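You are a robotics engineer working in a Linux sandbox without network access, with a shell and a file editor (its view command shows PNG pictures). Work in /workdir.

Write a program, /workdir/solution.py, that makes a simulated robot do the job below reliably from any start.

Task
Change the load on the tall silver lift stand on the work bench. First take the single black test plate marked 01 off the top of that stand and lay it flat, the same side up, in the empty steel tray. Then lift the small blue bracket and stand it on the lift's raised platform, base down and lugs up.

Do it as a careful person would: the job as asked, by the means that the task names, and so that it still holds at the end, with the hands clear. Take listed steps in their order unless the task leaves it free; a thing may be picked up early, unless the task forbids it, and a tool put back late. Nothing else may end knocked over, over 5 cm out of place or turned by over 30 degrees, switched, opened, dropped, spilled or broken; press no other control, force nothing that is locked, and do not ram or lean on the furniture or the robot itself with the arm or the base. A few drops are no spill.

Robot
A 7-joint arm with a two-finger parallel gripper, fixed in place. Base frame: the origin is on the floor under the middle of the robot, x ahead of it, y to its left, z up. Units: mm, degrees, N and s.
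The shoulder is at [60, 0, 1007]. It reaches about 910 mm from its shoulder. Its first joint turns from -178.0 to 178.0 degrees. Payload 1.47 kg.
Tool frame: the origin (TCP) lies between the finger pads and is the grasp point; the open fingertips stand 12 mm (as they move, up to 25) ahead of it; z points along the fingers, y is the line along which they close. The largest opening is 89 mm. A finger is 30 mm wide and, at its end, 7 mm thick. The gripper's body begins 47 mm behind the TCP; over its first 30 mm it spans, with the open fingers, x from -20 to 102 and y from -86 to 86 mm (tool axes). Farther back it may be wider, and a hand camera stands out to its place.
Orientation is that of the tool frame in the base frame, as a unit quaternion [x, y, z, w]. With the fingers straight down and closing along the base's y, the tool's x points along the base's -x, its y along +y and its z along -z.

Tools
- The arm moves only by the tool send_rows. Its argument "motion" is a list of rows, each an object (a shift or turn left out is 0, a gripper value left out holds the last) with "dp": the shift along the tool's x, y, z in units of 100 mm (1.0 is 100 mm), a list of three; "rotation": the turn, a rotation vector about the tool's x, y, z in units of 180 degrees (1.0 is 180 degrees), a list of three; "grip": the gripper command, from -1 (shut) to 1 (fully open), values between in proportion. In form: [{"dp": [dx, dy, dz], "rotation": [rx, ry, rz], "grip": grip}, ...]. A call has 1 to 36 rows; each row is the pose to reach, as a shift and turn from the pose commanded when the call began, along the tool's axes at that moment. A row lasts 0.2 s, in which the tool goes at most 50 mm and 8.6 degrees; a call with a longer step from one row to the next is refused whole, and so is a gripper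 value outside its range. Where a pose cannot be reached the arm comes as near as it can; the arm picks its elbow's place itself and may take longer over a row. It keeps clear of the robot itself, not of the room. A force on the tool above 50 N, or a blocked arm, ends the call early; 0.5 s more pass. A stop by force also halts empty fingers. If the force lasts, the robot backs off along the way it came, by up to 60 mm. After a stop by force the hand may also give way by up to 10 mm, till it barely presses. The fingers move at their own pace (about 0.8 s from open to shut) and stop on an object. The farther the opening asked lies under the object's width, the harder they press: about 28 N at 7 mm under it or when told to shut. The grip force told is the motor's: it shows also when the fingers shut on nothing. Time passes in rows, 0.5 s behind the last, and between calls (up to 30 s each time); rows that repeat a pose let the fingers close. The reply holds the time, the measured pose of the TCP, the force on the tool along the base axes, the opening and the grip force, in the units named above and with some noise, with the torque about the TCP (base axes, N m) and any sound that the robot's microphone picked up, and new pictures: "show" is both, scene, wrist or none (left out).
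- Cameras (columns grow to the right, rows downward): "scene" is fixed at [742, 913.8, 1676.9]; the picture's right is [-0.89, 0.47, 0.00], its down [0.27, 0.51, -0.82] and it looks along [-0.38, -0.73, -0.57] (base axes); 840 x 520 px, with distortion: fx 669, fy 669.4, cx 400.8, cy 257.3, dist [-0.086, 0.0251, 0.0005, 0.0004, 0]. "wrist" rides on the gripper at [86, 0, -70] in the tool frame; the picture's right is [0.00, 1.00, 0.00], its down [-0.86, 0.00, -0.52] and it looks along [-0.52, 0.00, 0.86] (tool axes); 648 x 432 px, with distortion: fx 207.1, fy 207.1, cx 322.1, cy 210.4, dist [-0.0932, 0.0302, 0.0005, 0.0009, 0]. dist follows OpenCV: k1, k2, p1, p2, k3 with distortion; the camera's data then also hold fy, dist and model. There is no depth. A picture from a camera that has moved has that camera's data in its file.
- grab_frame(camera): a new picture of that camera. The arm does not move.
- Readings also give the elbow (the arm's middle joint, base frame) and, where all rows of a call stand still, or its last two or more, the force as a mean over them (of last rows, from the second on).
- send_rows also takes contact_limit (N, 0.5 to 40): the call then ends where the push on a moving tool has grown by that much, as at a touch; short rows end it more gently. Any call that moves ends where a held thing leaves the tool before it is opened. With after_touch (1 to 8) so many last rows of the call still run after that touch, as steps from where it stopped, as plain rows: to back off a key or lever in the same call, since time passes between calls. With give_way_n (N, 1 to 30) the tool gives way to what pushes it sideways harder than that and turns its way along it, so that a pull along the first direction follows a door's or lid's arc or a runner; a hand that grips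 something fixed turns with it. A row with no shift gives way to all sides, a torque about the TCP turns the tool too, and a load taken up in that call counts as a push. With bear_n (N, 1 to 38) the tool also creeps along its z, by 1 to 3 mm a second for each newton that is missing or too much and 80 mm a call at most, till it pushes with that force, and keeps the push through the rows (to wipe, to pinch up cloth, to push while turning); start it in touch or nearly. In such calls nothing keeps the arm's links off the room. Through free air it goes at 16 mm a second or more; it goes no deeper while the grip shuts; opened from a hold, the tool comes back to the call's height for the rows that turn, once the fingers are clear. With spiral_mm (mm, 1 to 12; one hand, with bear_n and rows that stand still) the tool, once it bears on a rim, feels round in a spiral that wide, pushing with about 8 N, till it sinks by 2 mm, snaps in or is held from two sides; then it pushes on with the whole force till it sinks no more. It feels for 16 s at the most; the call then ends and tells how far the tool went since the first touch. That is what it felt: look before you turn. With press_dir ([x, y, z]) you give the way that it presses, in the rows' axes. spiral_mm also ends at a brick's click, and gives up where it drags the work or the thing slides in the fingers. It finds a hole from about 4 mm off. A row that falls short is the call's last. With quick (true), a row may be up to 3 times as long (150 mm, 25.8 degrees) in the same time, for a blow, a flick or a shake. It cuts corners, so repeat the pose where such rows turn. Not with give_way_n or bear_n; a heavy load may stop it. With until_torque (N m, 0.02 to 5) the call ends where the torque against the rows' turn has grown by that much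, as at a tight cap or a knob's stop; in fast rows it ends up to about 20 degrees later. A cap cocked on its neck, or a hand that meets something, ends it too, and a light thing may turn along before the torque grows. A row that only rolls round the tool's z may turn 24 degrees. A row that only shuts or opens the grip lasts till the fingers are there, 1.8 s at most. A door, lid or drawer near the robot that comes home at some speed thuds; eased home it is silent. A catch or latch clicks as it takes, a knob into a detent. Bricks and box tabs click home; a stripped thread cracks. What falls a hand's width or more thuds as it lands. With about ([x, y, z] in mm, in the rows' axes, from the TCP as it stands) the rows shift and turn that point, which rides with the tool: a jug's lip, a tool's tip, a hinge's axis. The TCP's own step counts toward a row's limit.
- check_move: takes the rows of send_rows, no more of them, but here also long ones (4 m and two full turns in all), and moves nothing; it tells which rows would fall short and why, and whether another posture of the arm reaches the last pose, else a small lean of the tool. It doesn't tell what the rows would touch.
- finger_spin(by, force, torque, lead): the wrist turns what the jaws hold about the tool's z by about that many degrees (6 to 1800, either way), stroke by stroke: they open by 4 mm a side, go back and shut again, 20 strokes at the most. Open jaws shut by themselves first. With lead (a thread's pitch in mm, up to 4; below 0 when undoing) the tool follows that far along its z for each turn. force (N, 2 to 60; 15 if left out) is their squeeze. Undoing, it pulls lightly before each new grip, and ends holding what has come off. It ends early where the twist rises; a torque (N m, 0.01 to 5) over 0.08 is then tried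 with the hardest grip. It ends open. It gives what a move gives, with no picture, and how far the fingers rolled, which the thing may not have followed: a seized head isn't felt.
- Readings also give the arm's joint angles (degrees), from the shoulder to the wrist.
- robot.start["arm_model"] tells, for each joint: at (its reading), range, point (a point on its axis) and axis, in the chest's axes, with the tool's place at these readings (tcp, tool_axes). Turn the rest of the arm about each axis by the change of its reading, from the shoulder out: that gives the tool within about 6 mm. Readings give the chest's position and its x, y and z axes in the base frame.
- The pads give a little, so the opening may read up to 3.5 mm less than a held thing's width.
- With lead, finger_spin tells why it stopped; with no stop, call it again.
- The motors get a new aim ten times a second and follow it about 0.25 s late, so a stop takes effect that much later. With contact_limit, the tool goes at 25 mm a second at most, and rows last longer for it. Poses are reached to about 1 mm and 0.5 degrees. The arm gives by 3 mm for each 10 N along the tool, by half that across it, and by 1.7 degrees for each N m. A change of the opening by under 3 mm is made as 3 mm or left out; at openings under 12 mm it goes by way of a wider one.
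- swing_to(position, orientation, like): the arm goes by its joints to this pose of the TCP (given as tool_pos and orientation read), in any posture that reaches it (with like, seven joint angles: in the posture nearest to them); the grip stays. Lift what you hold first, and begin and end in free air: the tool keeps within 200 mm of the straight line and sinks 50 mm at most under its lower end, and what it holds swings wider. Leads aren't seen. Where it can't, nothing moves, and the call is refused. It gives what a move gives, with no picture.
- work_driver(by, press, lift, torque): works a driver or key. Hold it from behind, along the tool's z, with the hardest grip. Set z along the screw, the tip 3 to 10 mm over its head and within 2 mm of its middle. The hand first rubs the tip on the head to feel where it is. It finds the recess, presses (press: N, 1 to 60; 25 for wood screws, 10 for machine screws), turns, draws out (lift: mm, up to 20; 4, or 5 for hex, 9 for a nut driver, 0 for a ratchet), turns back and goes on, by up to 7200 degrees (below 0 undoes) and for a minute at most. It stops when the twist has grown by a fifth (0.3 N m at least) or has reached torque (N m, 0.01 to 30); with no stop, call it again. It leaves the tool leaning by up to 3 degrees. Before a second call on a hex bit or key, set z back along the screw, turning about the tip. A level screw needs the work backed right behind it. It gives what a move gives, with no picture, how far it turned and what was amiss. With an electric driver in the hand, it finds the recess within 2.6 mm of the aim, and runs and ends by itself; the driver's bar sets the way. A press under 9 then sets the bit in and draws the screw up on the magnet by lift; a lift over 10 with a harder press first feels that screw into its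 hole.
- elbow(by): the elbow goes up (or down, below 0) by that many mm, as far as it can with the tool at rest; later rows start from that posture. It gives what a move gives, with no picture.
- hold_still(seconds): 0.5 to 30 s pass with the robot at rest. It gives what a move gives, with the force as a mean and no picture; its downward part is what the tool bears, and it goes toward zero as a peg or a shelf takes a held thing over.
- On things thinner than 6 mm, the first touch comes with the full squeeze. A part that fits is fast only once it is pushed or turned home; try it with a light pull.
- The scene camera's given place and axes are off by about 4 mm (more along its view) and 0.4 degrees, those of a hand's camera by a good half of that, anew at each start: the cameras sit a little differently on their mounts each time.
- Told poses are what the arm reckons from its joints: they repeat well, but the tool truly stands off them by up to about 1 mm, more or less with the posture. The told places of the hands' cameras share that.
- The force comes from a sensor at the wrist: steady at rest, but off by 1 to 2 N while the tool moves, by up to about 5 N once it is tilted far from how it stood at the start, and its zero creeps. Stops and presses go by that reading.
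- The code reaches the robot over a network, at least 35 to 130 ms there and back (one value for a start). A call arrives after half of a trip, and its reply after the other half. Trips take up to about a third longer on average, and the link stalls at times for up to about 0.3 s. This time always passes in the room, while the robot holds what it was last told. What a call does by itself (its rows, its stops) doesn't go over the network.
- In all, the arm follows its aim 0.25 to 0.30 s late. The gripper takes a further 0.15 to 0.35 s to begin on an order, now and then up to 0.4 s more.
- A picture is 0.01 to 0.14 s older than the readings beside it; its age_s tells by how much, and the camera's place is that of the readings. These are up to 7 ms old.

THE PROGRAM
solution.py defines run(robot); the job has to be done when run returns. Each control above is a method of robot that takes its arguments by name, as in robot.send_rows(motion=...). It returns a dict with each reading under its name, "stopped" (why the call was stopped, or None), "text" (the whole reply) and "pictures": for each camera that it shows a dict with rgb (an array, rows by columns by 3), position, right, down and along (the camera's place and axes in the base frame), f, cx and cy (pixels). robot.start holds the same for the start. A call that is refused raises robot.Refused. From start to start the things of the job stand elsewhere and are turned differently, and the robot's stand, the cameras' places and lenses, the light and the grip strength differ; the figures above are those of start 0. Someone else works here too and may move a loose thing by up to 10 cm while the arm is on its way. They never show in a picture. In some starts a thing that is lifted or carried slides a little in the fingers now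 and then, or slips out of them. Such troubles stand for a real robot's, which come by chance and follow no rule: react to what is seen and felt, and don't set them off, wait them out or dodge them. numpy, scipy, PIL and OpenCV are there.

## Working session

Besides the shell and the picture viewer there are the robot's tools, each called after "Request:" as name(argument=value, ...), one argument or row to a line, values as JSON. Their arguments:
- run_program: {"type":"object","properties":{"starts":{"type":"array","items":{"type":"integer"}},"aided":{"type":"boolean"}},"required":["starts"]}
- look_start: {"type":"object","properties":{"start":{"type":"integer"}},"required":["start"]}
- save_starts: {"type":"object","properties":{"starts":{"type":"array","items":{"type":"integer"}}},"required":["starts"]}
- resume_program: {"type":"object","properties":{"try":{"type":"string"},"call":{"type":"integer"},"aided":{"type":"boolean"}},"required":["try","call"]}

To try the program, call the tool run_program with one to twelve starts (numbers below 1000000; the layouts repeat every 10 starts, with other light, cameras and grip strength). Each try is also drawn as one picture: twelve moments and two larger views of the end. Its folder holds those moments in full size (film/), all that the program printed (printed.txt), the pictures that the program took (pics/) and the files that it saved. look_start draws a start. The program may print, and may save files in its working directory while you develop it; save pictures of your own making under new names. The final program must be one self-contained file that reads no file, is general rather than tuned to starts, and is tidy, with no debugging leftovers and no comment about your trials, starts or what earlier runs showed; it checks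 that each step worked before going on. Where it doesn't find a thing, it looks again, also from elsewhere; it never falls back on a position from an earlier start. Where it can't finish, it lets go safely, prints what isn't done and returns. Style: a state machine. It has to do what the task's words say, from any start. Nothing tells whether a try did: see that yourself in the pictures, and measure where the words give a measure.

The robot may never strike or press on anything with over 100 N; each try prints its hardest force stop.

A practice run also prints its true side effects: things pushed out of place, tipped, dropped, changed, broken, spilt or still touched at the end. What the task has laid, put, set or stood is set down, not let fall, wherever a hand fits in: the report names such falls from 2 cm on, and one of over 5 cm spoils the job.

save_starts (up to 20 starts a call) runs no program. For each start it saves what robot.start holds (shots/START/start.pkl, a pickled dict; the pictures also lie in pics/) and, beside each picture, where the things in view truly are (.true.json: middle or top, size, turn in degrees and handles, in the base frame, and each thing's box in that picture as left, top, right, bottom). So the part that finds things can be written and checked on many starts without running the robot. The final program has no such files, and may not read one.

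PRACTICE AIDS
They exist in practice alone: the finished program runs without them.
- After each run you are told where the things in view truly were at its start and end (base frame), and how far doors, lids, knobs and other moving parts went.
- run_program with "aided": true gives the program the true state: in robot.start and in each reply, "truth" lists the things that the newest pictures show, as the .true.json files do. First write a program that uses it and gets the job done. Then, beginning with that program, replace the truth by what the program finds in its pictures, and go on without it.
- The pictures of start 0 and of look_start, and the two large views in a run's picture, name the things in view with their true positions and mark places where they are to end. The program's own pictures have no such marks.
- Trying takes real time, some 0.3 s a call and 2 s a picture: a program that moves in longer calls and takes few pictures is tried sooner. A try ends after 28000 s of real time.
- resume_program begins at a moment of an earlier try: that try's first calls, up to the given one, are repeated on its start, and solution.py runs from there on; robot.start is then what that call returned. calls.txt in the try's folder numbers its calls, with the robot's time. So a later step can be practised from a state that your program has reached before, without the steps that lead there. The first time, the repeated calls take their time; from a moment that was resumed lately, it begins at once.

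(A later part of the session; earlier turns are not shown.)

View /workdir/pics/z.png

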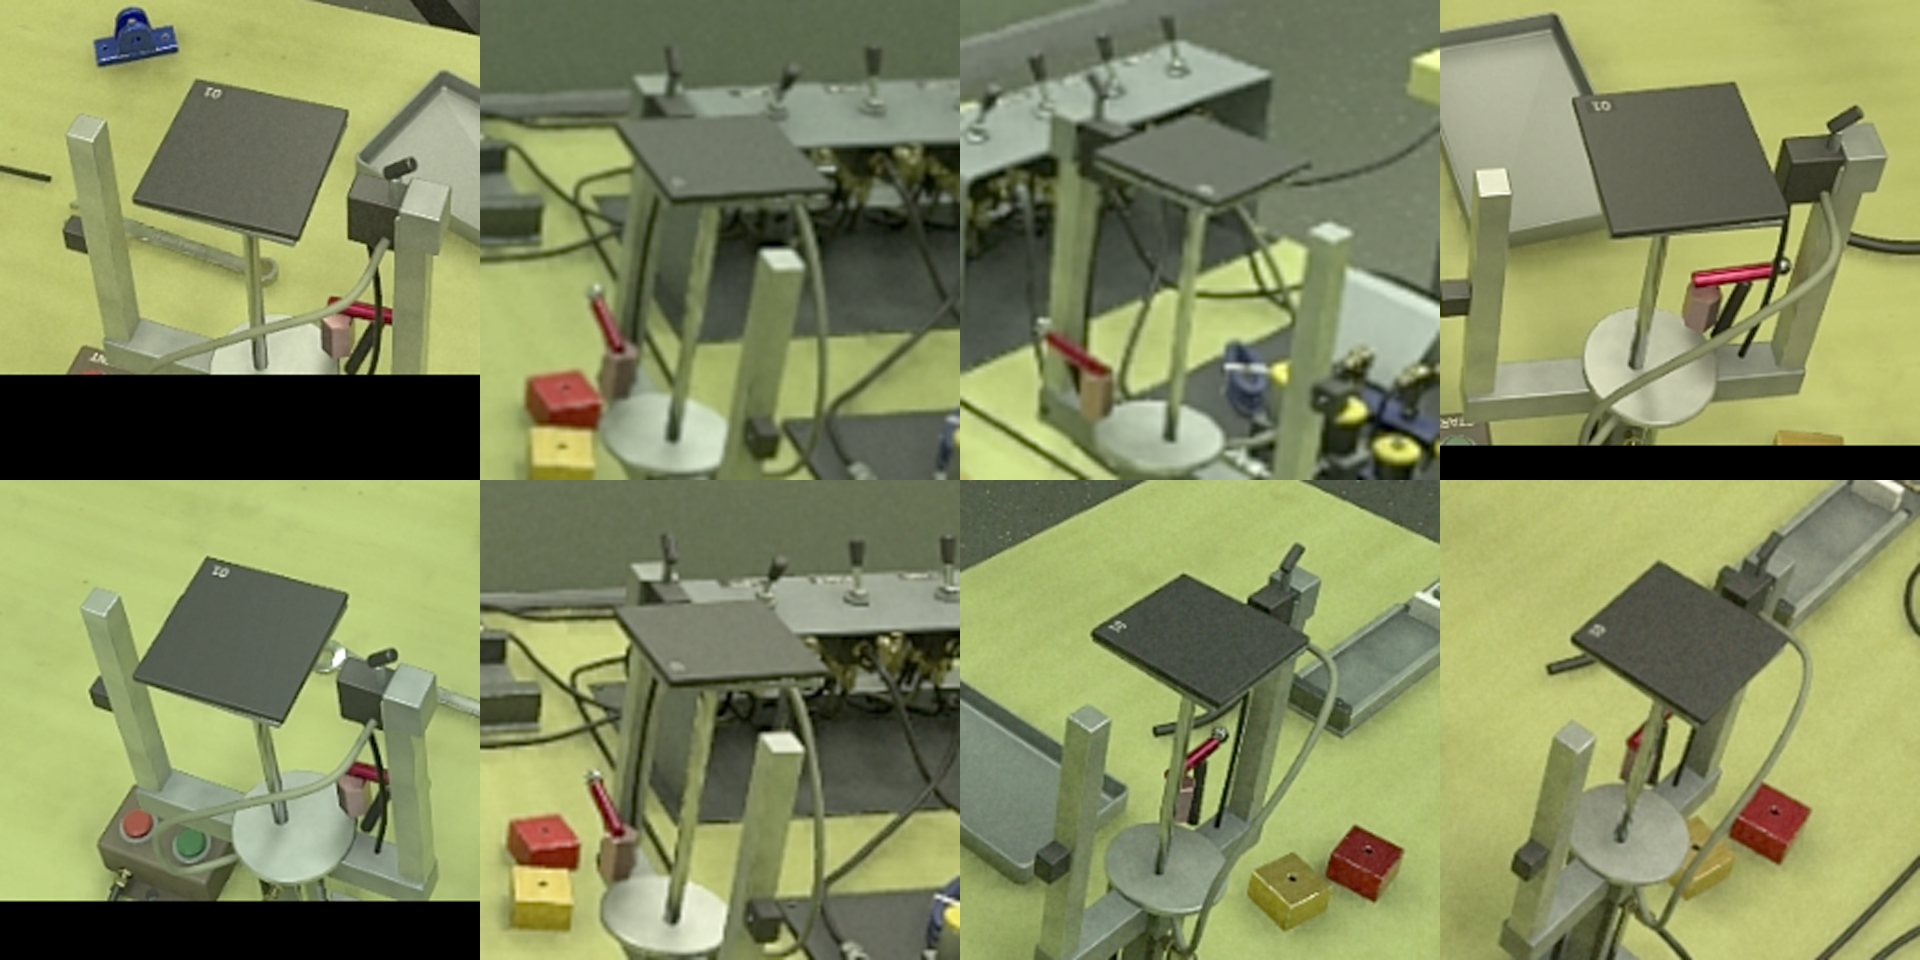

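```bash
mkdir -p /workdir/dev; cd /workdir; cat > dev/kin.py <<'E'
import numpy as np, pickle
from scipy.spatial.transform import Rotation as Rot
def hand(az,tilt):
    a,t=np.radians([az,tilt]); h=np.array([np.cos(a),np.sin(a),0]); e=np.array([0,0,1.])
    z=np.sin(t)*h-np.cos(t)*e; x=np.cos(t)*h+np.sin(t)*e
    return np.column_stack([x,np.cross(z,x),z])
class Arm:
    def __init__(s,start):
        m=start['arm_model']; C=np.array(start['chest axes']).T; o=np.array(start['chest position'])
        s.at=np.array(m['at']); s.lo,s.hi=np.array(m['range']).T
        s.pt=np.array(m['point'])@C.T+o; s.ax=np.array(m['axis'])@C.T; s.ax/=np.linalg.norm(s.ax,axis=1)[:,None]
        s.tcp=C@np.array(m['tcp'])+o; s.R=C@np.array(m['tool_axes']).T
    def fk(s,q):
        R=np.eye(3); t=np.zeros(3); P=[];A=[]
        for p,a,d in zip(s.pt,s.ax,np.radians(q-s.at)):
            P.append(R@p+t);A.append(R@a)
            K=np.array([[0,-a[2],a[1]],[a[2],0,-a[0]],[-a[1],a[0],0]])
            r=np.eye(3)+np.sin(d)*K+(1-np.cos(d))*K@K
            t=t+R@(p-r@p); R=R@r
        return R@s.tcp+t,R@s.R,np.array(P),np.array(A)
    def ik(s,p,R,q,n=60):
        q=np.array(q,float)
        for i in range(n):
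            pp,RR,P,A=s.fk(q)
            e=np.r_[(p-pp)/200,Rot.from_matrix(R@RR.T).as_rotvec()]
            if np.abs(e).max()<1e-3: return q,True
            J=np.vstack([np.cross(A,pp-P).T/200,A.T])
            dq=np.degrees(J.T@np.linalg.solve(J@J.T+1e-3*np.eye(6),e))
            dq*=min(1,20/np.abs(dq).max())
            q=np.clip(q+dq,s.lo,s.hi)
        return q,False
if __name__=='__main__':
    np.set_printoptions(precision=1,suppress=True,linewidth=150)
    a=Arm(pickle.load(open('shots/0/start.pkl','rb')))
    for i in range(10):
        d=pickle.load(open(f'shots/{i}/start.pkl','rb'))
        print(a.fk(np.array(d['joint angles']))[0]-d['tool_pos'])
    print(a.fk(np.zeros(7)))
    for P in [(597,514),(561,478),(561,408),(526,443),(491,478)]:
      for dz in (0,30,60):
        for tilt in range(0,91,2):
            q,ok=a.ik(np.array([*P,1225+dz]),hand(45,tilt),[45,20,0,100,0,30,0],200)
            if ok: print(P,dz,tilt,q);break
E
python3 dev/kin.py
```

```text
[-0.3 -0.1 -0. ]
[-0.1  0.  -0.2]
[-0.3  0.4 -0.3]
[ 0.1 -0.1 -0.2]
[ 0.3 -0.  -0.7]
[-0.2 -0.2  0.2]
[-0.4 -0.1 -0.3]
[-0.1  0.1 -0.2]
[ 0.3  0.3 -0.6]
[-0.1  0.5 -0.3]
(array([ -40.9,    0. , 1889.1]), array([[-1.,  0.,  0.],
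       [-0., -1.,  0.],
       [ 0.,  0.,  1.]]), array([[  60. ,    0. , 1006.8],
       [  60. ,    0. , 1006.8],
       [  60. ,    0.1, 1299.8],
       [ 112.5,    0.1, 1299.8],
       [  35.1,    0. , 1642.3],
       [  35.1,    0. , 1642.3],
       [ -40.9,   -0. , 1739.3]]), array([[ 0.,  0.,  1.],
       [-0.,  1.,  0.],
       [ 0., -0.,  1.],
       [-0.,  1.,  0.],
       [ 0., -0.,  1.],
       [-0.,  1.,  0.],
       [ 0.,  0.,  1.]]))
(597, 514) 0 38 [43.4 38.6  0.1 35.3  1.  68.1 -1.6]
(597, 514) 30 42 [43.4 37.5  0.1 34.4  1.1 66.1 -1.6]
(597, 514) 60 46 [43.3 37.6  0.1 31.6  1.2 64.8 -1.6]
(561, 478) 0 28 [43.4 38.  -0.1 29.7  0.8 84.3 -1.5]
(561, 478) 30 32 [43.3 37.8 -0.1 26.7  0.9 83.4 -1.5]
(561, 478) 60 38 [43.3 29.2 -0.  39.6  1.1 73.1 -1.7]
(561, 408) 0 20 [38.5 36.7 -0.9 27.2  3.  96.2 -6.3]
(561, 408) 30 26 [38.5 27.6 -1.  40.2  3.6 86.4 -6.7]
(561, 408) 60 30 [38.2 27.9 -1.  36.1  4.2 86.2 -6.7]
(526, 443) 0 20 [43.4 32.7 -0.2 34.2  0.7 93.1 -1.6]
(526, 443) 30 24 [43.3 32.9 -0.2 30.   0.9 93.1 -1.6]
(526, 443) 60 30 [43.3 25.5 -0.3 40.2  1.  84.3 -1.7]
(491, 478) 0 20 [48.2 33.3  0.5 33.2 -1.5 93.6  3.2]
(491, 478) 30 24 [48.3 34.3  0.5 27.6 -1.8 94.2  3.2]
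(491, 478) 60 30 [48.4 25.9  0.5 39.5 -2.1 84.6  3.4]
```

```bash
cd /workdir; cat > dev/base.py <<'E'
import numpy as np, cv2, pickle
from scipy.spatial.transform import Rotation as Rot
np.set_printoptions(precision=1,suppress=True,linewidth=150)
def hand(az,tilt):
    a,t=np.radians([az,tilt]); h=np.array([np.cos(a),np.sin(a),0]); e=np.array([0,0,1.])
    z=np.sin(t)*h-np.cos(t)*e; x=np.cos(t)*h+np.sin(t)*e
    return np.column_stack([x,np.cross(z,x),z])
class B:
    def __init__(s,robot):
        s.r=robot; s.last=robot.start; s.n=0; s.truth={}; s.note(robot.start)
    def note(s,rep):
        s.last=rep
        for t in rep.get('truth',[]) or []: s.truth[t['name']]=t
        return rep
    @property
    def p(s): return np.array(s.last['tool_pos'],float)
    @property
    def R(s): return Rot.from_quat(s.last['orientation']).as_matrix()
    def log(s,tag):
        l=s.last; print(tag,'t',l['time_s'],'p',l['tool_pos'],'q',l['orientation'],'F',l['wrist_force'],'T',l['torque'],'open',l['opening'],'gf',l['gripper_force'],'J',l['joint angles'],'stop',l['stopped'])
    def move(s,p,R=None,grip=None,step=35,turn=6,**kw):
        p0,R0=s.p,s.R; R=R0 if R is None else R
        d=R0.T@(np.array(p)-p0); w=Rot.from_matrix(R0.T@R).as_rotvec(degrees=True)
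        n=int(max(1,np.ceil(np.linalg.norm(d)/step),np.ceil(np.linalg.norm(w)/turn)))
        if n>35:
            s.move(p0+R0@d/2,R0@Rot.from_rotvec(w/2,degrees=True).as_matrix(),grip,step,turn); return s.move(p,R,grip,step,turn,**kw)
        rows=[{'dp':list(d*k/n/100),'rotation':list(w*k/n/180)} for k in range(1,n+1)]
        if grip is not None:
            for r in rows: r['grip']=grip
        return s.note(s.r.send_rows(motion=rows,**kw))
    def grip(s,g,n=6):
        return s.note(s.r.send_rows(motion=[{'grip':g}]*n))
    def swing(s,p,R,like=None):
        kw={} if like is None else {'like':[float(x) for x in like]}
        return s.note(s.r.swing_to(position=[float(x) for x in p],orientation=[float(x) for x in Rot.from_matrix(R).as_quat()],**kw))
    def shot(s,tag,cam='wrist'):
        rep=s.r.grab_frame(camera=cam)
        pickle.dump({k:v for k,v in rep.items()}|{'tool_pos':s.last['tool_pos'],'orientation':s.last['orientation'],'opening':s.last['opening']},open(f'x_{s.n:02d}_{tag}.pkl','wb')); s.n+=1
        for t in rep.get('truth',[]) or []: s.truth[t['name']]=t
        return rep
E
cat > dev/e1.py <<'E'
def run(robot):
    b=B(robot); print(b.truth)
    P=np.array(b.truth['black test plate']['centre'])
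    b.swing([330,270,1380],hand(45,35),[45,0,0,70,0,90,0]); b.log('home'); print(b.last['text']); r=b.shot('home'); print(r.keys(), r['text'])
    R=hand(45,45)
    for back in (160,100,50):
        b.move(P+[0,0,12]-R[:,2]*back,R); b.log(f'back{back}'); b.shot(f'back{back}')
    b.shot('scene','scene')
    b.move(P+[0,0,12]-R[:,2]*160,R)
    R=hand(45,110)
    b.move(P+[-90,-90,-40],R); b.log('low'); b.shot('low')
    R=hand(45,125)
    b.move(P+[-70,-70,-70],R); b.log('low'); b.shot('low2')
    b.move(P+[-160,-160,80],hand(45,45)); b.log('x')
    T=np.array(b.truth['parts tray']['top'])
    b.move(T+[0,0,200],hand(45,35)); b.log('tray'); b.shot('tray')
    K=np.array(b.truth['small blue bracket']['centre']); y=b.truth['small blue bracket']['yaw']
    b.move(K+[0,0,120],hand(y,45)); b.log('br'); b.shot('br')
    b.move(K+[0,0,40],hand(y,45)); b.log('br'); b.shot('br2')
    b.move(K+[0,0,60],hand(y+90,45)); b.log('br'); b.shot('br3')
    b.move(K+[0,0,40]+hand(y+90,0)[:,0]*20,hand(y+90,0)); b.log('br'); b.shot('br4')
E
cat dev/base.py dev/e1.py > solution.py
```

```text
(no output)
```

Request:
run_program(
  starts=[5],
  aided=true,
)

```text
start 5: the program ran to its end; ended at 28 s after 25 calls; force stops 0; side effects: none; picture: runs/003_start5/film.png
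truly, at the start (base frame, mm): black test plate middle [561.0, 478.0, 1216.0], turned -43.0 degrees; parts tray top [330.0, 381.0, 903.0], turned -133.0 degrees; small blue bracket middle [532.0, 77.0, 919.0], turned -17.0 degrees; lift platen top top [561.0, 478.0, 1213.0], turned -45.0 degrees; lift platen middle [561.0, 478.0, 1181.0], slid to 100.0 (shut 0.0, open 100.0)
truly, at the end (base frame, mm): black test plate middle [561.0, 478.0, 1216.0], turned -43.0 degrees; small blue bracket middle [532.0, 77.0, 919.0], turned -17.0 degrees; lift platen top top [561.0, 478.0, 1213.0], turned -45.0 degrees; hex key middle [657.0, 138.0, 902.0], turned -42.0 degrees; spanner middle [551.0, 258.0, 904.0], turned -48.0 degrees; steel parts tray middle [330.0, 381.0, 911.0], turned -133.0 degrees; plain bracket middle [912.0, -63.0, 919.0], turned -30.0 degrees; lift platen middle [561.0, 478.0, 1181.0], slid to 100.0 (shut 0.0, open 100.0)
truly, parts that move: lift platen slides from 0 (shut) to 100 (open) mm: 100 at the start, 100 to 100 on the way, 100 at the end; air start button slides from 0 (shut) to 3 (open) mm: -0 at the start, -0 to -0 on the way, -0 at the end; air vent button slides from 0 (shut) to 3 (open) mm: -0 at the start, -0 to -0 on the way, -0 at the end
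0.1, 86.4, -0.2] stop None
time_s: 3.3
tool_pos: [330.1, 270.0, 1380.0]
orientation: [0.881, 0.366, 0.277, -0.113]
wrist_force: [-0.4, -0.4, -0.8]
torque: [0.09, -0.09, -0.01]
opening: 88.8
gripper_force: 0.0
joint angles: [45.0, -24.6, 0.0, 83.3, -0.1, 86.4, -0.2]
elbow: [8.2, -52.0, 1295.1]
chest position: [0.1, -0.1, 1006.9]
chest axes: [[1.0, 0.0, 0.0], [0.0, 1.0, 0.0], [0.0, 0.0, 1.0]]
dict_keys(['stopped', 'text', 'taken', 'truth', 'pictures']) taken
back160 t 5.2 p [480.8, 398.1, 1342.2] q [0.854, 0.353, 0.353, -0.149] F [-0.7, -0.1, -0.6] T [0.08, -0.14, -0.07] open 88.8 gf 0.1 J [43.6, -2.6, -0.8, 78.1, 2.0, 59.5, -2.4] stop None
back100 t 6.2 p [511.6, 428.0, 1298.9] q [0.853, 0.354, 0.355, -0.147] F [-0.6, -0.6, -0.5] T [0.11, -0.11, 0.0] open 88.8 gf 0.1 J [43.4, 2.2, -0.4, 80.4, 2.0, 52.2, -2.7] stop None
back50 t 7.2 p [536.4, 453.4, 1263.2] q [0.853, 0.354, 0.355, -0.147] F [-0.3, -0.3, -0.6] T [0.08, -0.1, 0.0] open 88.8 gf 0.1 J [43.3, 7.5, -0.1, 80.0, 1.9, 47.4, -2.6] stop None
low t 11.6 p [471.0, 387.9, 1176.5] q [0.53, 0.22, 0.756, -0.314] F [-0.3, 0.4, -2.5] T [0.28, -0.24, -0.06] open 88.8 gf 0.1 J [63.0, 14.8, -23.2, 136.2, -2.4, -80.1, 7.5] stop None
low t 12.9 p [490.2, 408.7, 1145.4] q [0.428, 0.179, 0.817, -0.341] F [-0.3, 0.3, -3.0] T [0.28, -0.22, -0.07] open 88.8 gf 0.1 J [86.4, 53.1, -58.1, 119.9, 20.9, -93.4, 39.5] stop None
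x t 16.6 p [401.3, 316.8, 1296.4] q [0.854, 0.351, 0.354, -0.146] F [-0.4, -0.3, -0.9] T [0.1, -0.1, 0.0] open 88.8 gf 0.0 J [99.5, 21.2, -97.3, 59.2, -134.5, -80.7, 154.6] stop None
tray t 18.6 p [329.7, 381.3, 1102.5] q [0.881, 0.364, 0.28, -0.116] F [-0.5, -0.5, -1.0] T [0.12, -0.11, -0.01] open 88.8 gf 0.1 J [137.2, 31.5, -111.7, 101.1, -136.3, -59.0, 154.2] stop None
br t 21.4 p [532.9, 77.2, 1040.0] q [0.915, -0.136, 0.376, 0.058] F [-0.6, -0.1, -0.6] T [0.0, -0.12, 0.03] open 88.8 gf 0.0 J [96.1, 50.0, -114.6, 116.6, -124.0, -46.4, 162.6] stop None
br t 22.6 p [532.3, 77.8, 958.5] q [0.913, -0.136, 0.38, 0.058] F [-0.5, 0.0, -0.6] T [-0.02, -0.11, 0.02] open 88.8 gf 0.0 J [98.4, 50.0, -107.9, 129.4, -112.1, -34.4, 152.5] stop None
br t 26.4 p [531.9, 76.4, 979.1] q [0.74, 0.551, 0.31, -0.23] F [-0.2, -0.2, -0.9] T [0.12, -0.05, -0.01] open 88.8 gf 0.1 J [138.8, -28.9, -145.0, 95.8, -145.8, -59.2, 78.4] stop None
br t 28.4 p [534.9, 89.3, 963.8] q [0.801, 0.589, 0.085, -0.064] F [-0.1, -0.5, -0.6] T [0.08, 0.0, -0.01] open 88.8 gf 0.1 J [174.1, -29.7, -164.1, 78.2, -176.5, -68.1, 113.8] stop None
```

```bash
cd /workdir; ls runs/003_start5 runs/003_start5/pics; cat runs/003_start5/calls.txt | cut -c1-200 | head -30; cat > dev/mont.py <<'E'
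import sys,cv2,numpy as np
out=sys.argv[1]; cols=int(sys.argv[2]); sc=float(sys.argv[3]); fs=sys.argv[4:]
ims=[cv2.imread(f) for f in fs]
w=int(max(i.shape[1] for i in ims)*sc); h=int(max(i.shape[0] for i in ims)*sc)
T=[]
for f,i in zip(fs,ims):
    i=cv2.resize(i,None,fx=sc,fy=sc,interpolation=cv2.INTER_CUBIC if sc>1 else cv2.INTER_AREA); c=np.zeros((h,w,3),np.uint8); c[:i.shape[0],:i.shape[1]]=i[:h,:w]
    cv2.putText(c,'/'.join(f.split('/')[-3:])[-38:],(4,14),0,0.45,(255,0,255),1); T.append(c)
while len(T)%cols: T.append(np.zeros((h,w,3),np.uint8))
cv2.imwrite(out,np.vstack([np.hstack(T[k:k+cols]) for k in range(0,len(T),cols)]))
E
python3 dev/mont.py pics/a.png 3 1 $(ls runs/003_start5/pics/*wrist.png | sed -n 2,7p)
```

```text
runs/003_start5:
calls.txt
film
film.png
pics
printed.txt
solution.py
x_00_home.pkl
x_01_back160.pkl
x_02_back100.pkl
x_03_back50.pkl
x_04_scene.pkl
x_05_low.pkl
x_06_low2.pkl
x_07_tray.pkl
x_08_br.pkl
x_09_br2.pkl
x_10_br3.pkl
x_11_br4.pkl

runs/003_start5/pics:
000_scene.json
000_scene.png
000_wrist.json
000_wrist.png
002_wrist.json
002_wrist.png
005_wrist.json
005_wrist.png
007_wrist.json
007_wrist.png
009_wrist.json
009_wrist.png
010_scene.json
010_scene.png
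013_wrist.json
013_wrist.png
016_wrist.json
016_wrist.png
020_wrist.json
020_wrist.png
022_wrist.json
022_wrist.png
024_wrist.json
024_wrist.png
027_wrist.json
027_wrist.png
029_wrist.json
029_wrist.png
1 3.3 s swing_to
2 3.4 s grab_frame
3 5.2 s send_rows
4 5.2 s grab_frame
5 6.2 s send_rows
6 6.3 s grab_frame
7 7.2 s send_rows
8 7.3 s grab_frame
9 7.3 s grab_frame
10 8.7 s send_rows
11 11.6 s send_rows
12 11.7 s grab_frame
13 12.9 s send_rows
14 13.0 s grab_frame
15 16.6 s send_rows
16 18.6 s send_rows
17 18.6 s grab_frame
18 21.4 s send_rows
19 21.4 s grab_frame
20 22.6 s send_rows
21 22.6 s grab_frame
22 26.4 s send_rows
23 26.4 s grab_frame
24 28.4 s send_rows
25 28.4 s grab_frame
```

View /workdir/pics/a.png

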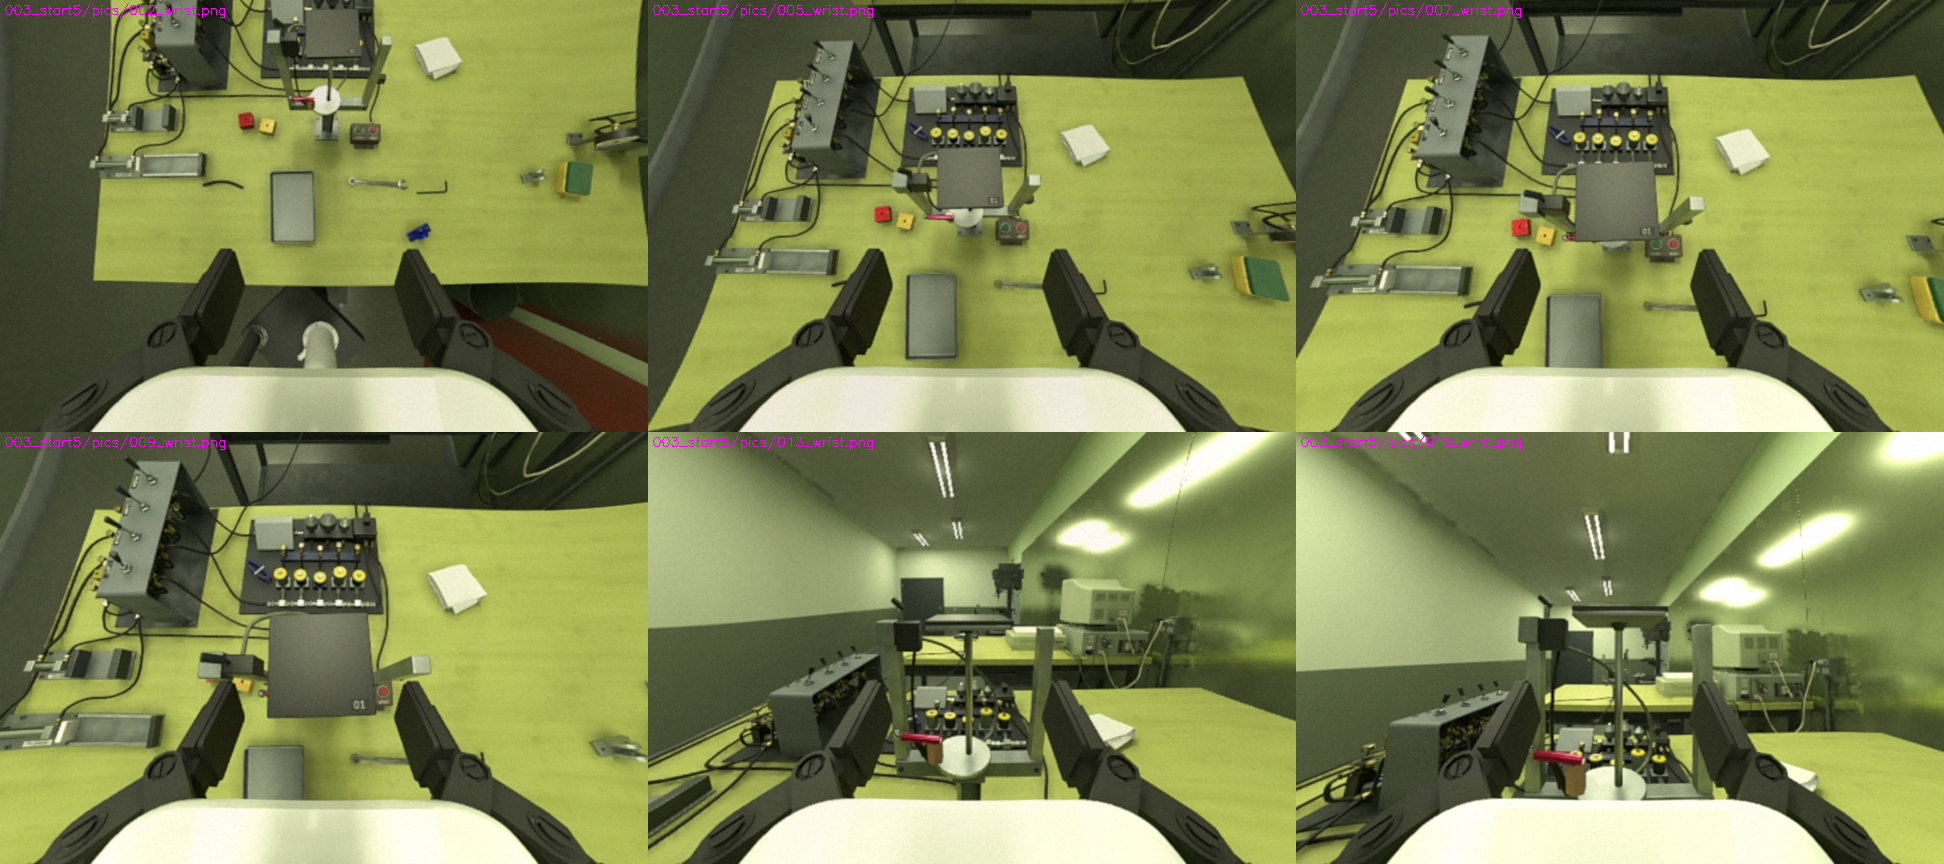

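```bash
cd /workdir; cat > dev/cam.py <<'E'
import numpy as np, cv2, pickle
class Cam:
    def __init__(s,p):
        s.rgb=p['rgb']; s.o=np.array(p['position'],float); s.R=np.array([p['right'],p['down'],p['along']],float)
        s.K=np.array([[p['f'],0,p['cx']],[0,p.get('fy',p['f']),p['cy']],[0,0,1]]); s.d=np.array(p.get('dist',np.zeros(5)),float)
    def proj(s,P):
        P=np.asarray(P,float); c=(P-s.o)@s.R.T; x,y=c[...,0]/c[...,2],c[...,1]/c[...,2]; r=x*x+y*y; k1,k2,p1,p2,k3=s.d
        g=1+r*(k1+r*(k2+r*k3))
        return np.stack([s.K[0,0]*(x*g+2*p1*x*y+p2*(r+2*x*x))+s.K[0,2],s.K[1,1]*(y*g+p1*(r+2*y*y)+2*p2*x*y)+s.K[1,2]],-1)
    def ray(s,uv):
        n=cv2.undistortPointsIter(np.array(uv,float).reshape(-1,1,2),s.K,s.d,None,None,(3,50,1e-9)).reshape(-1,2)
        d=np.c_[n,np.ones(len(n))]@s.R; return d/np.linalg.norm(d,axis=1)[:,None]
    def ortho(s,c,ex,ey,w,h,res):
        u=(np.arange(int(w/res))+.5)*res-w/2; v=(np.arange(int(h/res))+.5)*res-h/2
        P=np.array(c)+u[None,:,None]*np.array(ex)+v[:,None,None]*np.array(ey)
        m=s.proj(P).astype(np.float32); return cv2.remap(s.rgb,m[...,0],m[...,1],cv2.INTER_CUBIC)
def load(f,c='wrist'): 
    d=pickle.load(open(f,'rb')); k=Cam(d['pictures'][c]); k.rep=d; return k
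def grid(im,w,h,res,step=10):
    im=im.copy(); o=im.copy()
    for x in np.arange(-(w//2//step)*step,w/2,step):
        X=int((x+w/2)/res); cv2.line(o,(X,0),(X,im.shape[0]),(255,0,255) if x%50==0 else (0,255,255),1)
        if x%20==0: cv2.putText(im,str(int(x)),(X-8,12),0,.4,(255,255,255),1); cv2.putText(o,str(int(x)),(X-8,12),0,.4,(255,255,255),1)
    for y in np.arange(-(h//2//step)*step,h/2,step):
        Y=int((y+h/2)/res); cv2.line(o,(0,Y),(im.shape[1],Y),(255,0,255) if y%50==0 else (0,255,255),1)
        if y%20==0: cv2.putText(im,str(int(-y)),(0,Y+4),0,.4,(255,255,255),1); cv2.putText(o,str(int(-y)),(0,Y+4),0,.4,(255,255,255),1)
    return cv2.addWeighted(im,.75,o,.25,0)
def gam(im,g=.6): return (255*(im/255.)**g).astype(np.uint8)
def save(f,im): cv2.imwrite(f,im[...,::-1])
E
cat > /tmp/a.py <<'E'
import sys; sys.path.insert(0,'dev')
from cam import *
r=np.array([1,-1,0])/2**.5; f=np.array([1,1,0])/2**.5; up=np.array([0,0,1])
D='runs/003_start5/'
a=grid(gam(load(D+'x_03_back50.pkl').ortho([561,478,1218],r,-f,220,130,.25)),220,130,.25)
b=grid(gam(load(D+'x_05_low.pkl').ortho([561,478,1213],r,-up,220,130,.25)),220,130,.25)
c=grid(gam(load(D+'x_06_low2.pkl').ortho(np.array([561,478,1213])-f*38,r,-up,220,130,.25)),220,130,.25)
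d=grid(gam(load(D+'x_02_back100.pkl').ortho([561,478,1218],r,-f,220,130,.25)),220,130,.25)
save('pics/a.png',np.vstack([np.hstack([a,d]),np.hstack([b,c])]))
E
python3 /tmp/a.py
```

```text
(no output)
```

View /workdir/pics/a.png

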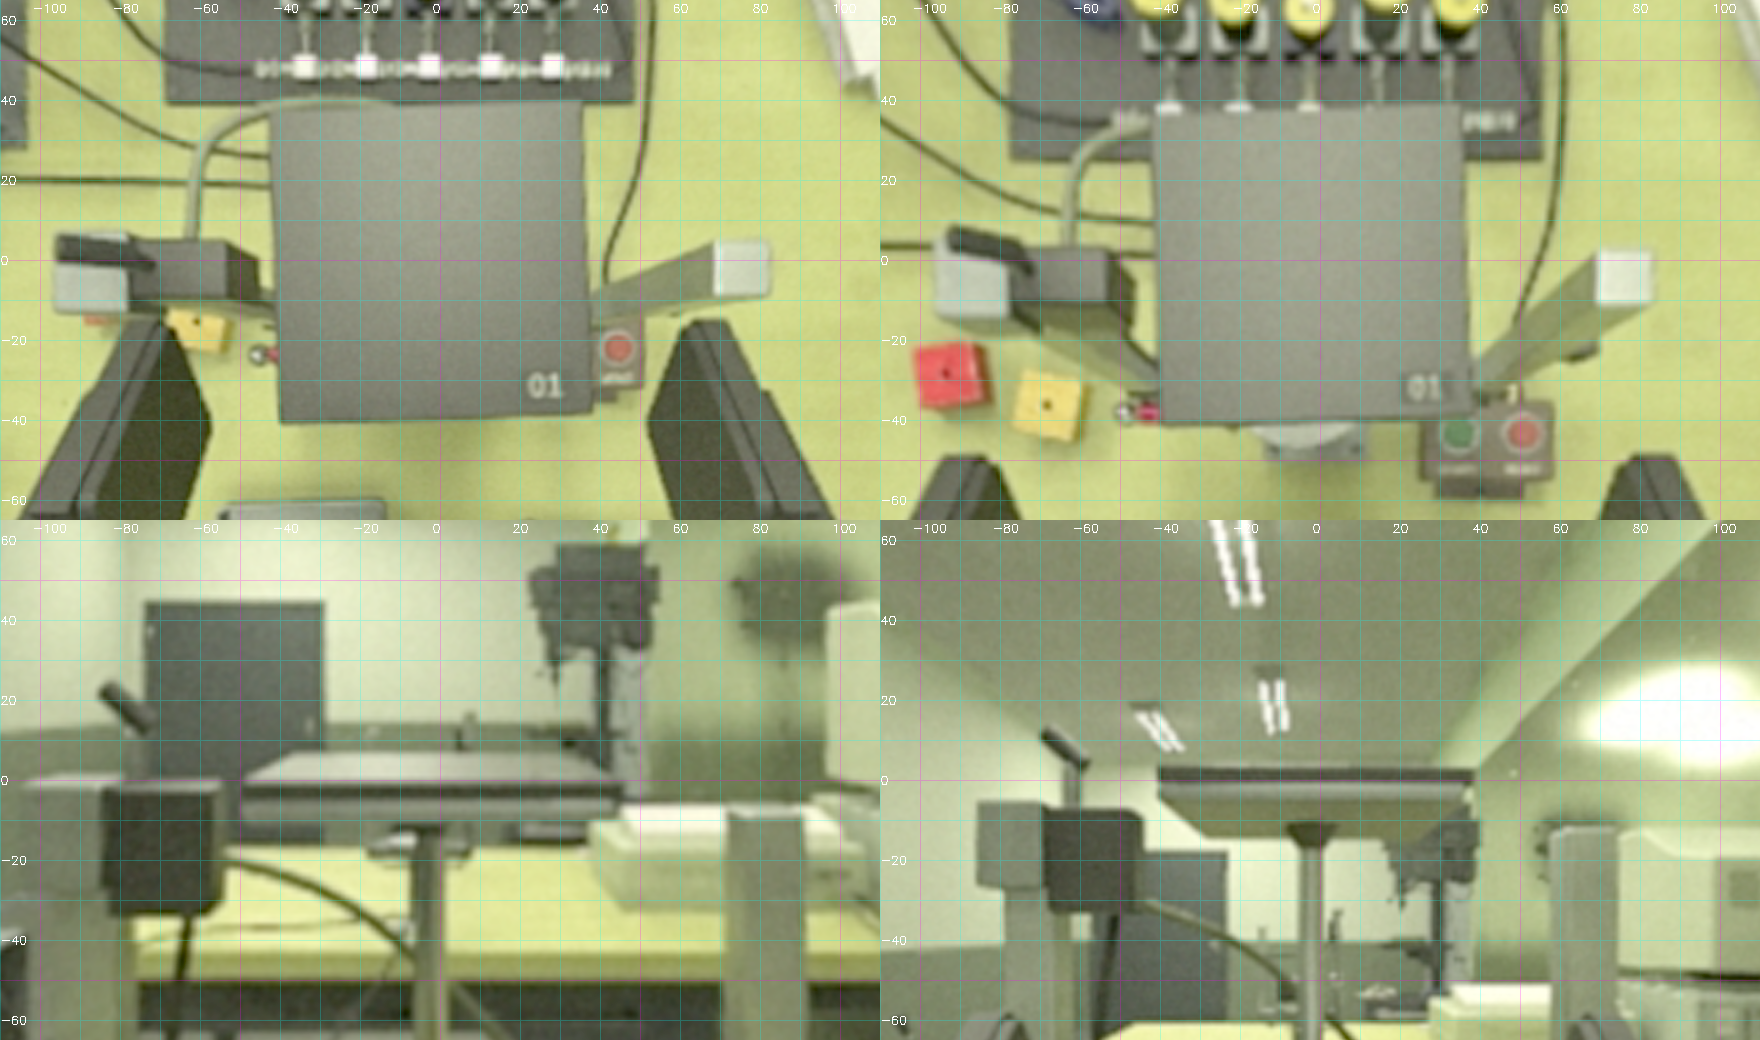

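```bash
cd /workdir; cat > /tmp/a.py <<'E'
import sys; sys.path.insert(0,'dev')
from cam import *
D='runs/003_start5/'
out=[]
for f in ['x_08_br','x_09_br2','x_10_br3','x_11_br4']:
    c=load(D+f+'.pkl'); u,v=c.proj([532,77,919]).astype(int)
    im=cv2.copyMakeBorder(c.rgb,100,100,100,100,0)[v+30:v+170,u+30:u+170]
    out.append(gam(cv2.resize(im,None,fx=3.2,fy=3.2,interpolation=cv2.INTER_CUBIC),.7))
a=np.hstack(out)
b=np.hstack([load(D+'x_07_tray.pkl').rgb,load(D+'x_09_br2.pkl').rgb,np.zeros((432,a.shape[1]-1296,3),np.uint8)])
save('pics/a.png',np.vstack([a,b]))
import json,glob
from scipy.optimize import least_squares
# platen size from boxes
for f in sorted(glob.glob('shots/*/pics/000_scene.true.json')):
    T={t['name']:t for t in json.load(open(f))['things']}
    if 'lift platen' in T:
        c=Cam(pickle.load(open(f.split('pics')[0]+'start.pkl','rb'))['pictures']['scene'])
        p=np.array(T['black test plate']['centre'])
        def box(s,yaw,z0,z1):
            a=np.radians(yaw); R=np.array([[np.cos(a),-np.sin(a)],[np.sin(a),np.cos(a)]])
            P=[[*(p[:2]+R@[i*s/2,j*s/2]),z] for i in(-1,1) for j in(-1,1) for z in(z0,z1)]
            uv=c.proj(P); return uv[:,0].max()-uv[:,0].min()
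        b=T['black test plate']['box']; k=T['lift platen']['box']
        print(f,(b[2]-b[0])/box(80,-43,1213,1218)*80,(k[2]-k[0])/box(80,-45,1208,1213)*80)
for i in range(6):
    p=pickle.load(open(f'shots/{i}/start.pkl','rb'))['pictures']['wrist']; print(p['cx'],p['cy'],p['f'],p['dist'])
E
python3 /tmp/a.py
```

```text
shots/1/pics/000_scene.true.json 80.3731612627085 74.75184204006393
shots/12/pics/000_scene.true.json 79.45868164811787 70.81800075334473
shots/14/pics/000_scene.true.json 79.1889930616445 55.304826935607565
shots/17/pics/000_scene.true.json 78.40680745822854 76.50952814056767
shots/19/pics/000_scene.true.json 80.22123666166998 77.39715921475577
shots/5/pics/000_scene.true.json 78.54957352093143 77.0320194803842
shots/6/pics/000_scene.true.json 79.52227853263446 74.67962839662415
322.1 210.4 207.1 [-0.0932  0.0302  0.0005  0.0009  0.    ]
322.1 210.4 207.1 [-0.0932  0.0302  0.0005  0.0009  0.    ]
322.1 210.4 207.1 [-0.0932  0.0302  0.0005  0.0009  0.    ]
322.1 210.4 207.1 [-0.0932  0.0302  0.0005  0.0009  0.    ]
322.1 210.4 207.1 [-0.0932  0.0302  0.0005  0.0009  0.    ]
322.1 210.4 207.1 [-0.0932  0.0302  0.0005  0.0009  0.    ]
```

View /workdir/pics/a.png

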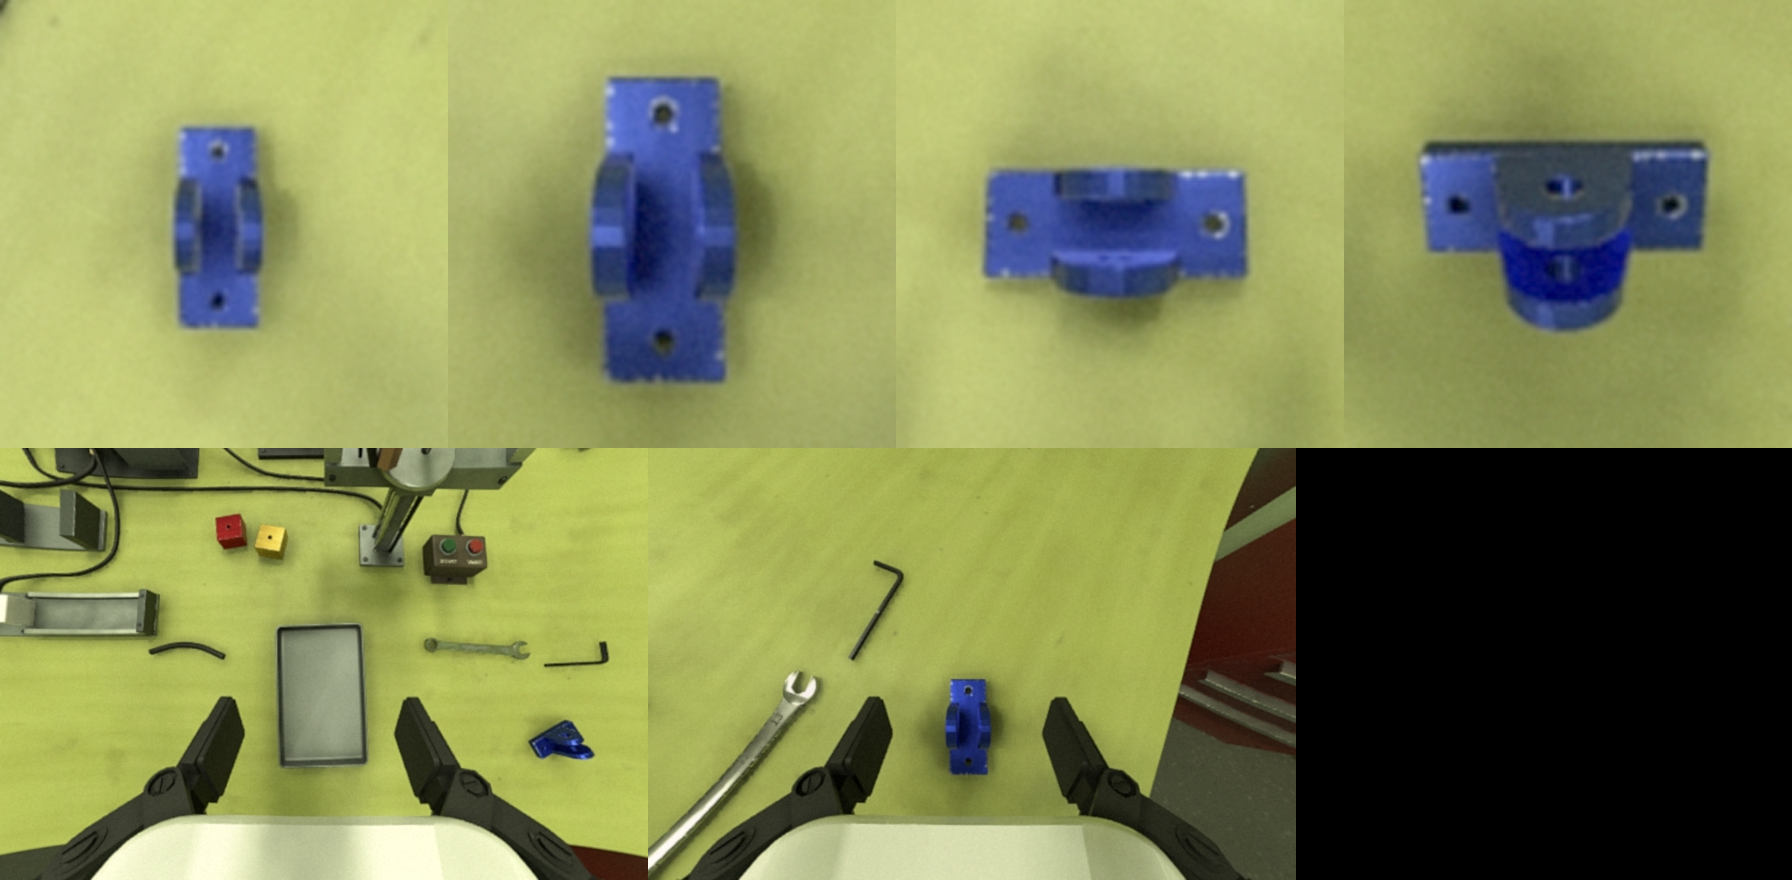

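```bash
cd /workdir; ls . dev runs; cat > dev/e2.py <<'E'
def gcmd(w): return 2*w/88.9-1
def run(robot):
    b=B(robot)
    b.swing([330,270,1380],hand(45,35),[45,0,0,70,0,90,0]); b.log('home'); b.shot('home')
    S=np.array([470,170,0.])
    for tilt,w in ((45,88.9),(45,80),(45,28),(30,80),(15,80),(0,80)):
        R=hand(20,tilt)
        b.move(S+[0,0,950],R,grip=gcmd(w)); b.grip(gcmd(w),3); b.log(f'above {tilt} {w}'); b.shot(f'f{tilt}_{int(w)}')
        b.move(S+[0,0,934],R)
        b.move(S+[0,0,905],R,step=1,contact_limit=3); b.log('touch'); print(b.last['text'].split('\n')[0:1], b.last['stopped'])
        b.note(robot.hold_still(seconds=.6)); b.log('hold')
        b.move(b.p+[0,0,1.5]); b.log('up1.5')
        b.move(S+[0,0,950],R)
    b.move([330,270,1380],hand(45,35),grip=1); b.log('home')
    P=np.array(b.truth['black test plate']['centre']); y=b.truth['black test plate']['yaw']+90
    R=hand(y,45); h=hand(y,0)[:,0]
    c=np.sqrt(.5)
    G=P+[0,0,-2.5-2+(15.4+15)*c]-h*(15.4-15)*c
    b.move(G-R[:,2]*50,R); b.shot('pre'); b.move(G+[0,0,12]-R[:,2]*0,R); b.move(G,R,step=3,contact_limit=4); b.log('at'); b.shot('at')
    b.grip(-1,5); b.log('closed'); b.shot('closed')
    b.move(G+[0,0,8],step=2); b.log('lift'); b.note(robot.hold_still(seconds=1)); b.log('lift'); b.shot('lift'); print(b.truth['black test plate'])
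    b.move(G+[0,0,8]-R[:,2]*120,step=15); b.log('back'); b.shot('back'); b.shot('scene','scene'); print(b.truth['black test plate'])
    T=np.array(b.truth['parts tray']['top']); ty=b.truth['parts tray']['yaw']
    az=(ty+90-45+90)%180-90+45
    R=hand(az,45)
    b.move([330,270,1300],step=25); b.log('mid'); b.shot('mid')
    b.move(T+[0,0,150],R,step=25); b.log('overtray'); b.shot('overtray'); print(b.truth['black test plate'])
    b.move(T+[0,0,35],R,step=25); b.move(T+[0,0,10],step=1.5,contact_limit=3); b.log('down'); b.shot('down'); print(b.truth['black test plate'])
    b.grip(1,4); b.log('open'); b.move(b.p+[0,0,100]); b.shot('done'); print(b.truth['black test plate'])
    b.move([330,270,1300],hand(45,45)); b.log('mid')
    R=hand(45,45); b.move(G-R[:,2]*100,R); b.shot('platen100'); b.move(G-R[:,2]*30,R); b.shot('platen30'); b.move(G-R[:,2]*130,R)
E
cat dev/base.py dev/e2.py > solution.py
```

```text
.:
dev
pics
runs
shots
solution.py
start0

dev:
base.py
cam.py
e1.py
kin.py
mont.py

runs:
002_start1
003_start5
```

Request:
run_program(
  starts=[2],
  aided=true,
)

```text
start 2: the program ran to its end; ended at 106 s after 80 calls; force stops 0; side effects: plate was dropped, not set down; picture: runs/004_start2/film.png
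truly, at the start (base frame, mm): black test plate middle [526.0, 443.0, 1216.0], turned -43.0 degrees; parts tray top [327.0, 314.0, 903.0], turned 141.0 degrees; small blue bracket middle [407.0, 91.0, 919.0], turned 141.0 degrees; lift platen top top [526.0, 443.0, 1213.0], turned -45.0 degrees
truly, at the end (base frame, mm): black test plate middle [492.0, 318.0, 902.0], turned 54.0 degrees; parts tray top [327.0, 314.0, 903.0], turned 141.0 degrees; small blue bracket middle [407.0, 91.0, 919.0], turned 141.0 degrees; lift platen top top [526.0, 443.0, 1213.0], turned -45.0 degrees; lift platen middle [526.0, 443.0, 1181.0], slid to 99.8 (shut 0.0, open 100.0); air start button middle [575.0, 367.0, 938.0], slid to -0.0 (shut 0.0, open 3.0); air vent button middle [604.0, 338.0, 938.0], slid to -0.0 (shut 0.0, open 3.0); steel parts tray middle [327.0, 314.0, 911.0], turned 141.0 degrees
truly, parts that move: lift platen slides from 0 (shut) to 100 (open) mm: 100 at the start, 99.8 to 100 on the way, 99.8 at the end; air vent button slides from 0 (shut) to 3 (open) mm: -0 at the start, -0 to -0 on the way, -0 at the end; air start button slides from 0 (shut) to 3 (open) mm: -0 at the start, -0 to -0 on the way, -0 at the end; lift lever turns from -25 (shut) to 25 (open) degrees: 25 at the start, 25 to 25 on the way, 25 at the end
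.6] T [-0.1, 0.17, 0.07] open 80.0 gf 27.7 J [39.5, 3.2, 3.5, 90.0, 3.9, 42.2, -5.9] stop None
lift t 80.9 p [526.1, 442.3, 1240.7] q [0.848, 0.369, 0.35, -0.152] F [1.9, 1.3, -1.3] T [-0.07, 0.14, 0.06] open 80.0 gf 27.4 J [39.4, 3.5, 3.5, 88.4, 3.9, 43.5, -6.0] stop None
lift t 82.5 p [526.1, 442.3, 1240.6] q [0.848, 0.369, 0.35, -0.152] F [2.0, 1.3, -1.2] T [-0.07, 0.16, 0.07] open 80.0 gf 27.5 J [39.4, 3.4, 3.5, 88.5, 3.9, 43.4, -6.0] stop None
{'name': 'black test plate', 'centre': [526.0, 443.0, 1223.0], 'size': [80.0, 80.0, 5.0], 'yaw': -43.0, 'tilt': 0, 'foot_top_z': [1221.0, 1226.0]}
back t 84.5 p [484.8, 399.2, 1300.8] q [0.849, 0.369, 0.348, -0.151] F [2.1, 1.7, -0.5] T [-0.13, 0.17, 0.04] open 35.5 gf 2.3 J [38.6, -5.3, 3.3, 88.1, 4.7, 52.7, -6.3] stop stopped in row 7: the held thing left the tool; the commanded pose is now the measured one
{'name': 'black test plate', 'centre': [548.0, 343.0, 933.0], 'size': [80.0, 80.0, 5.0], 'yaw': 38.0, 'tilt': 51, 'foot_top_z': [900.0, 966.0]}
mid t 87.2 p [329.6, 270.3, 1299.7] q [0.848, 0.369, 0.349, -0.151] F [1.8, 1.4, -0.5] T [-0.11, 0.16, 0.05] open 0.0 gf 21.9 J [38.5, -42.2, 2.8, 117.3, 6.7, 60.4, -6.6] stop None
overtray t 90.1 p [326.3, 313.2, 1052.1] q [0.835, 0.396, 0.346, -0.162] F [1.8, 1.0, -1.1] T [-0.03, 0.12, 0.09] open 0.0 gf 22.0 J [44.3, -42.2, 6.3, 158.8, 12.9, 18.6, -10.6] stop None
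{'name': 'black test plate', 'centre': [492.0, 318.0, 902.0], 'size': [80.0, 80.0, 5.0], 'yaw': 54.0, 'tilt': 0, 'foot_top_z': [900.0, 905.0]}
down t 94.2 p [327.1, 314.8, 931.5] q [0.833, 0.398, 0.345, -0.168] F [2.0, 1.3, 0.3] T [-0.1, 0.16, 0.09] open 0.0 gf 21.8 J [59.0, -23.3, -5.2, 169.8, 16.3, -12.2, -15.1] stop stopped in row 8: the force on the tool changed by as much as was asked; the commanded pose now lies on the row's line, as far along as the tool got
{'name': 'black test plate', 'centre': [492.0, 318.0, 902.0], 'size': [80.0, 80.0, 5.0], 'yaw': 54.0, 'tilt': 0, 'foot_top_z': [900.0, 905.0]}
open t 96.7 p [326.4, 314.6, 931.8] q [0.833, 0.399, 0.345, -0.168] F [1.6, 1.2, -0.4] T [-0.09, 0.14, 0.07] open 88.9 gf 0.0 J [59.0, -23.5, -5.1, 169.8, 16.3, -12.1, -15.1] stop None
{'name': 'black test plate', 'centre': [492.0, 318.0, 902.0], 'size': [80.0, 80.0, 5.0], 'yaw': 54.0, 'tilt': 0, 'foot_top_z': [900.0, 905.0]}
mid t 100.3 p [331.4, 270.1, 1299.0] q [0.855, 0.354, 0.35, -0.146] F [2.2, 1.5, -0.7] T [-0.1, 0.16, 0.05] open 88.9 gf 0.0 J [35.6, -42.1, 4.6, 117.2, 7.4, 60.4, -5.7] stop None
```

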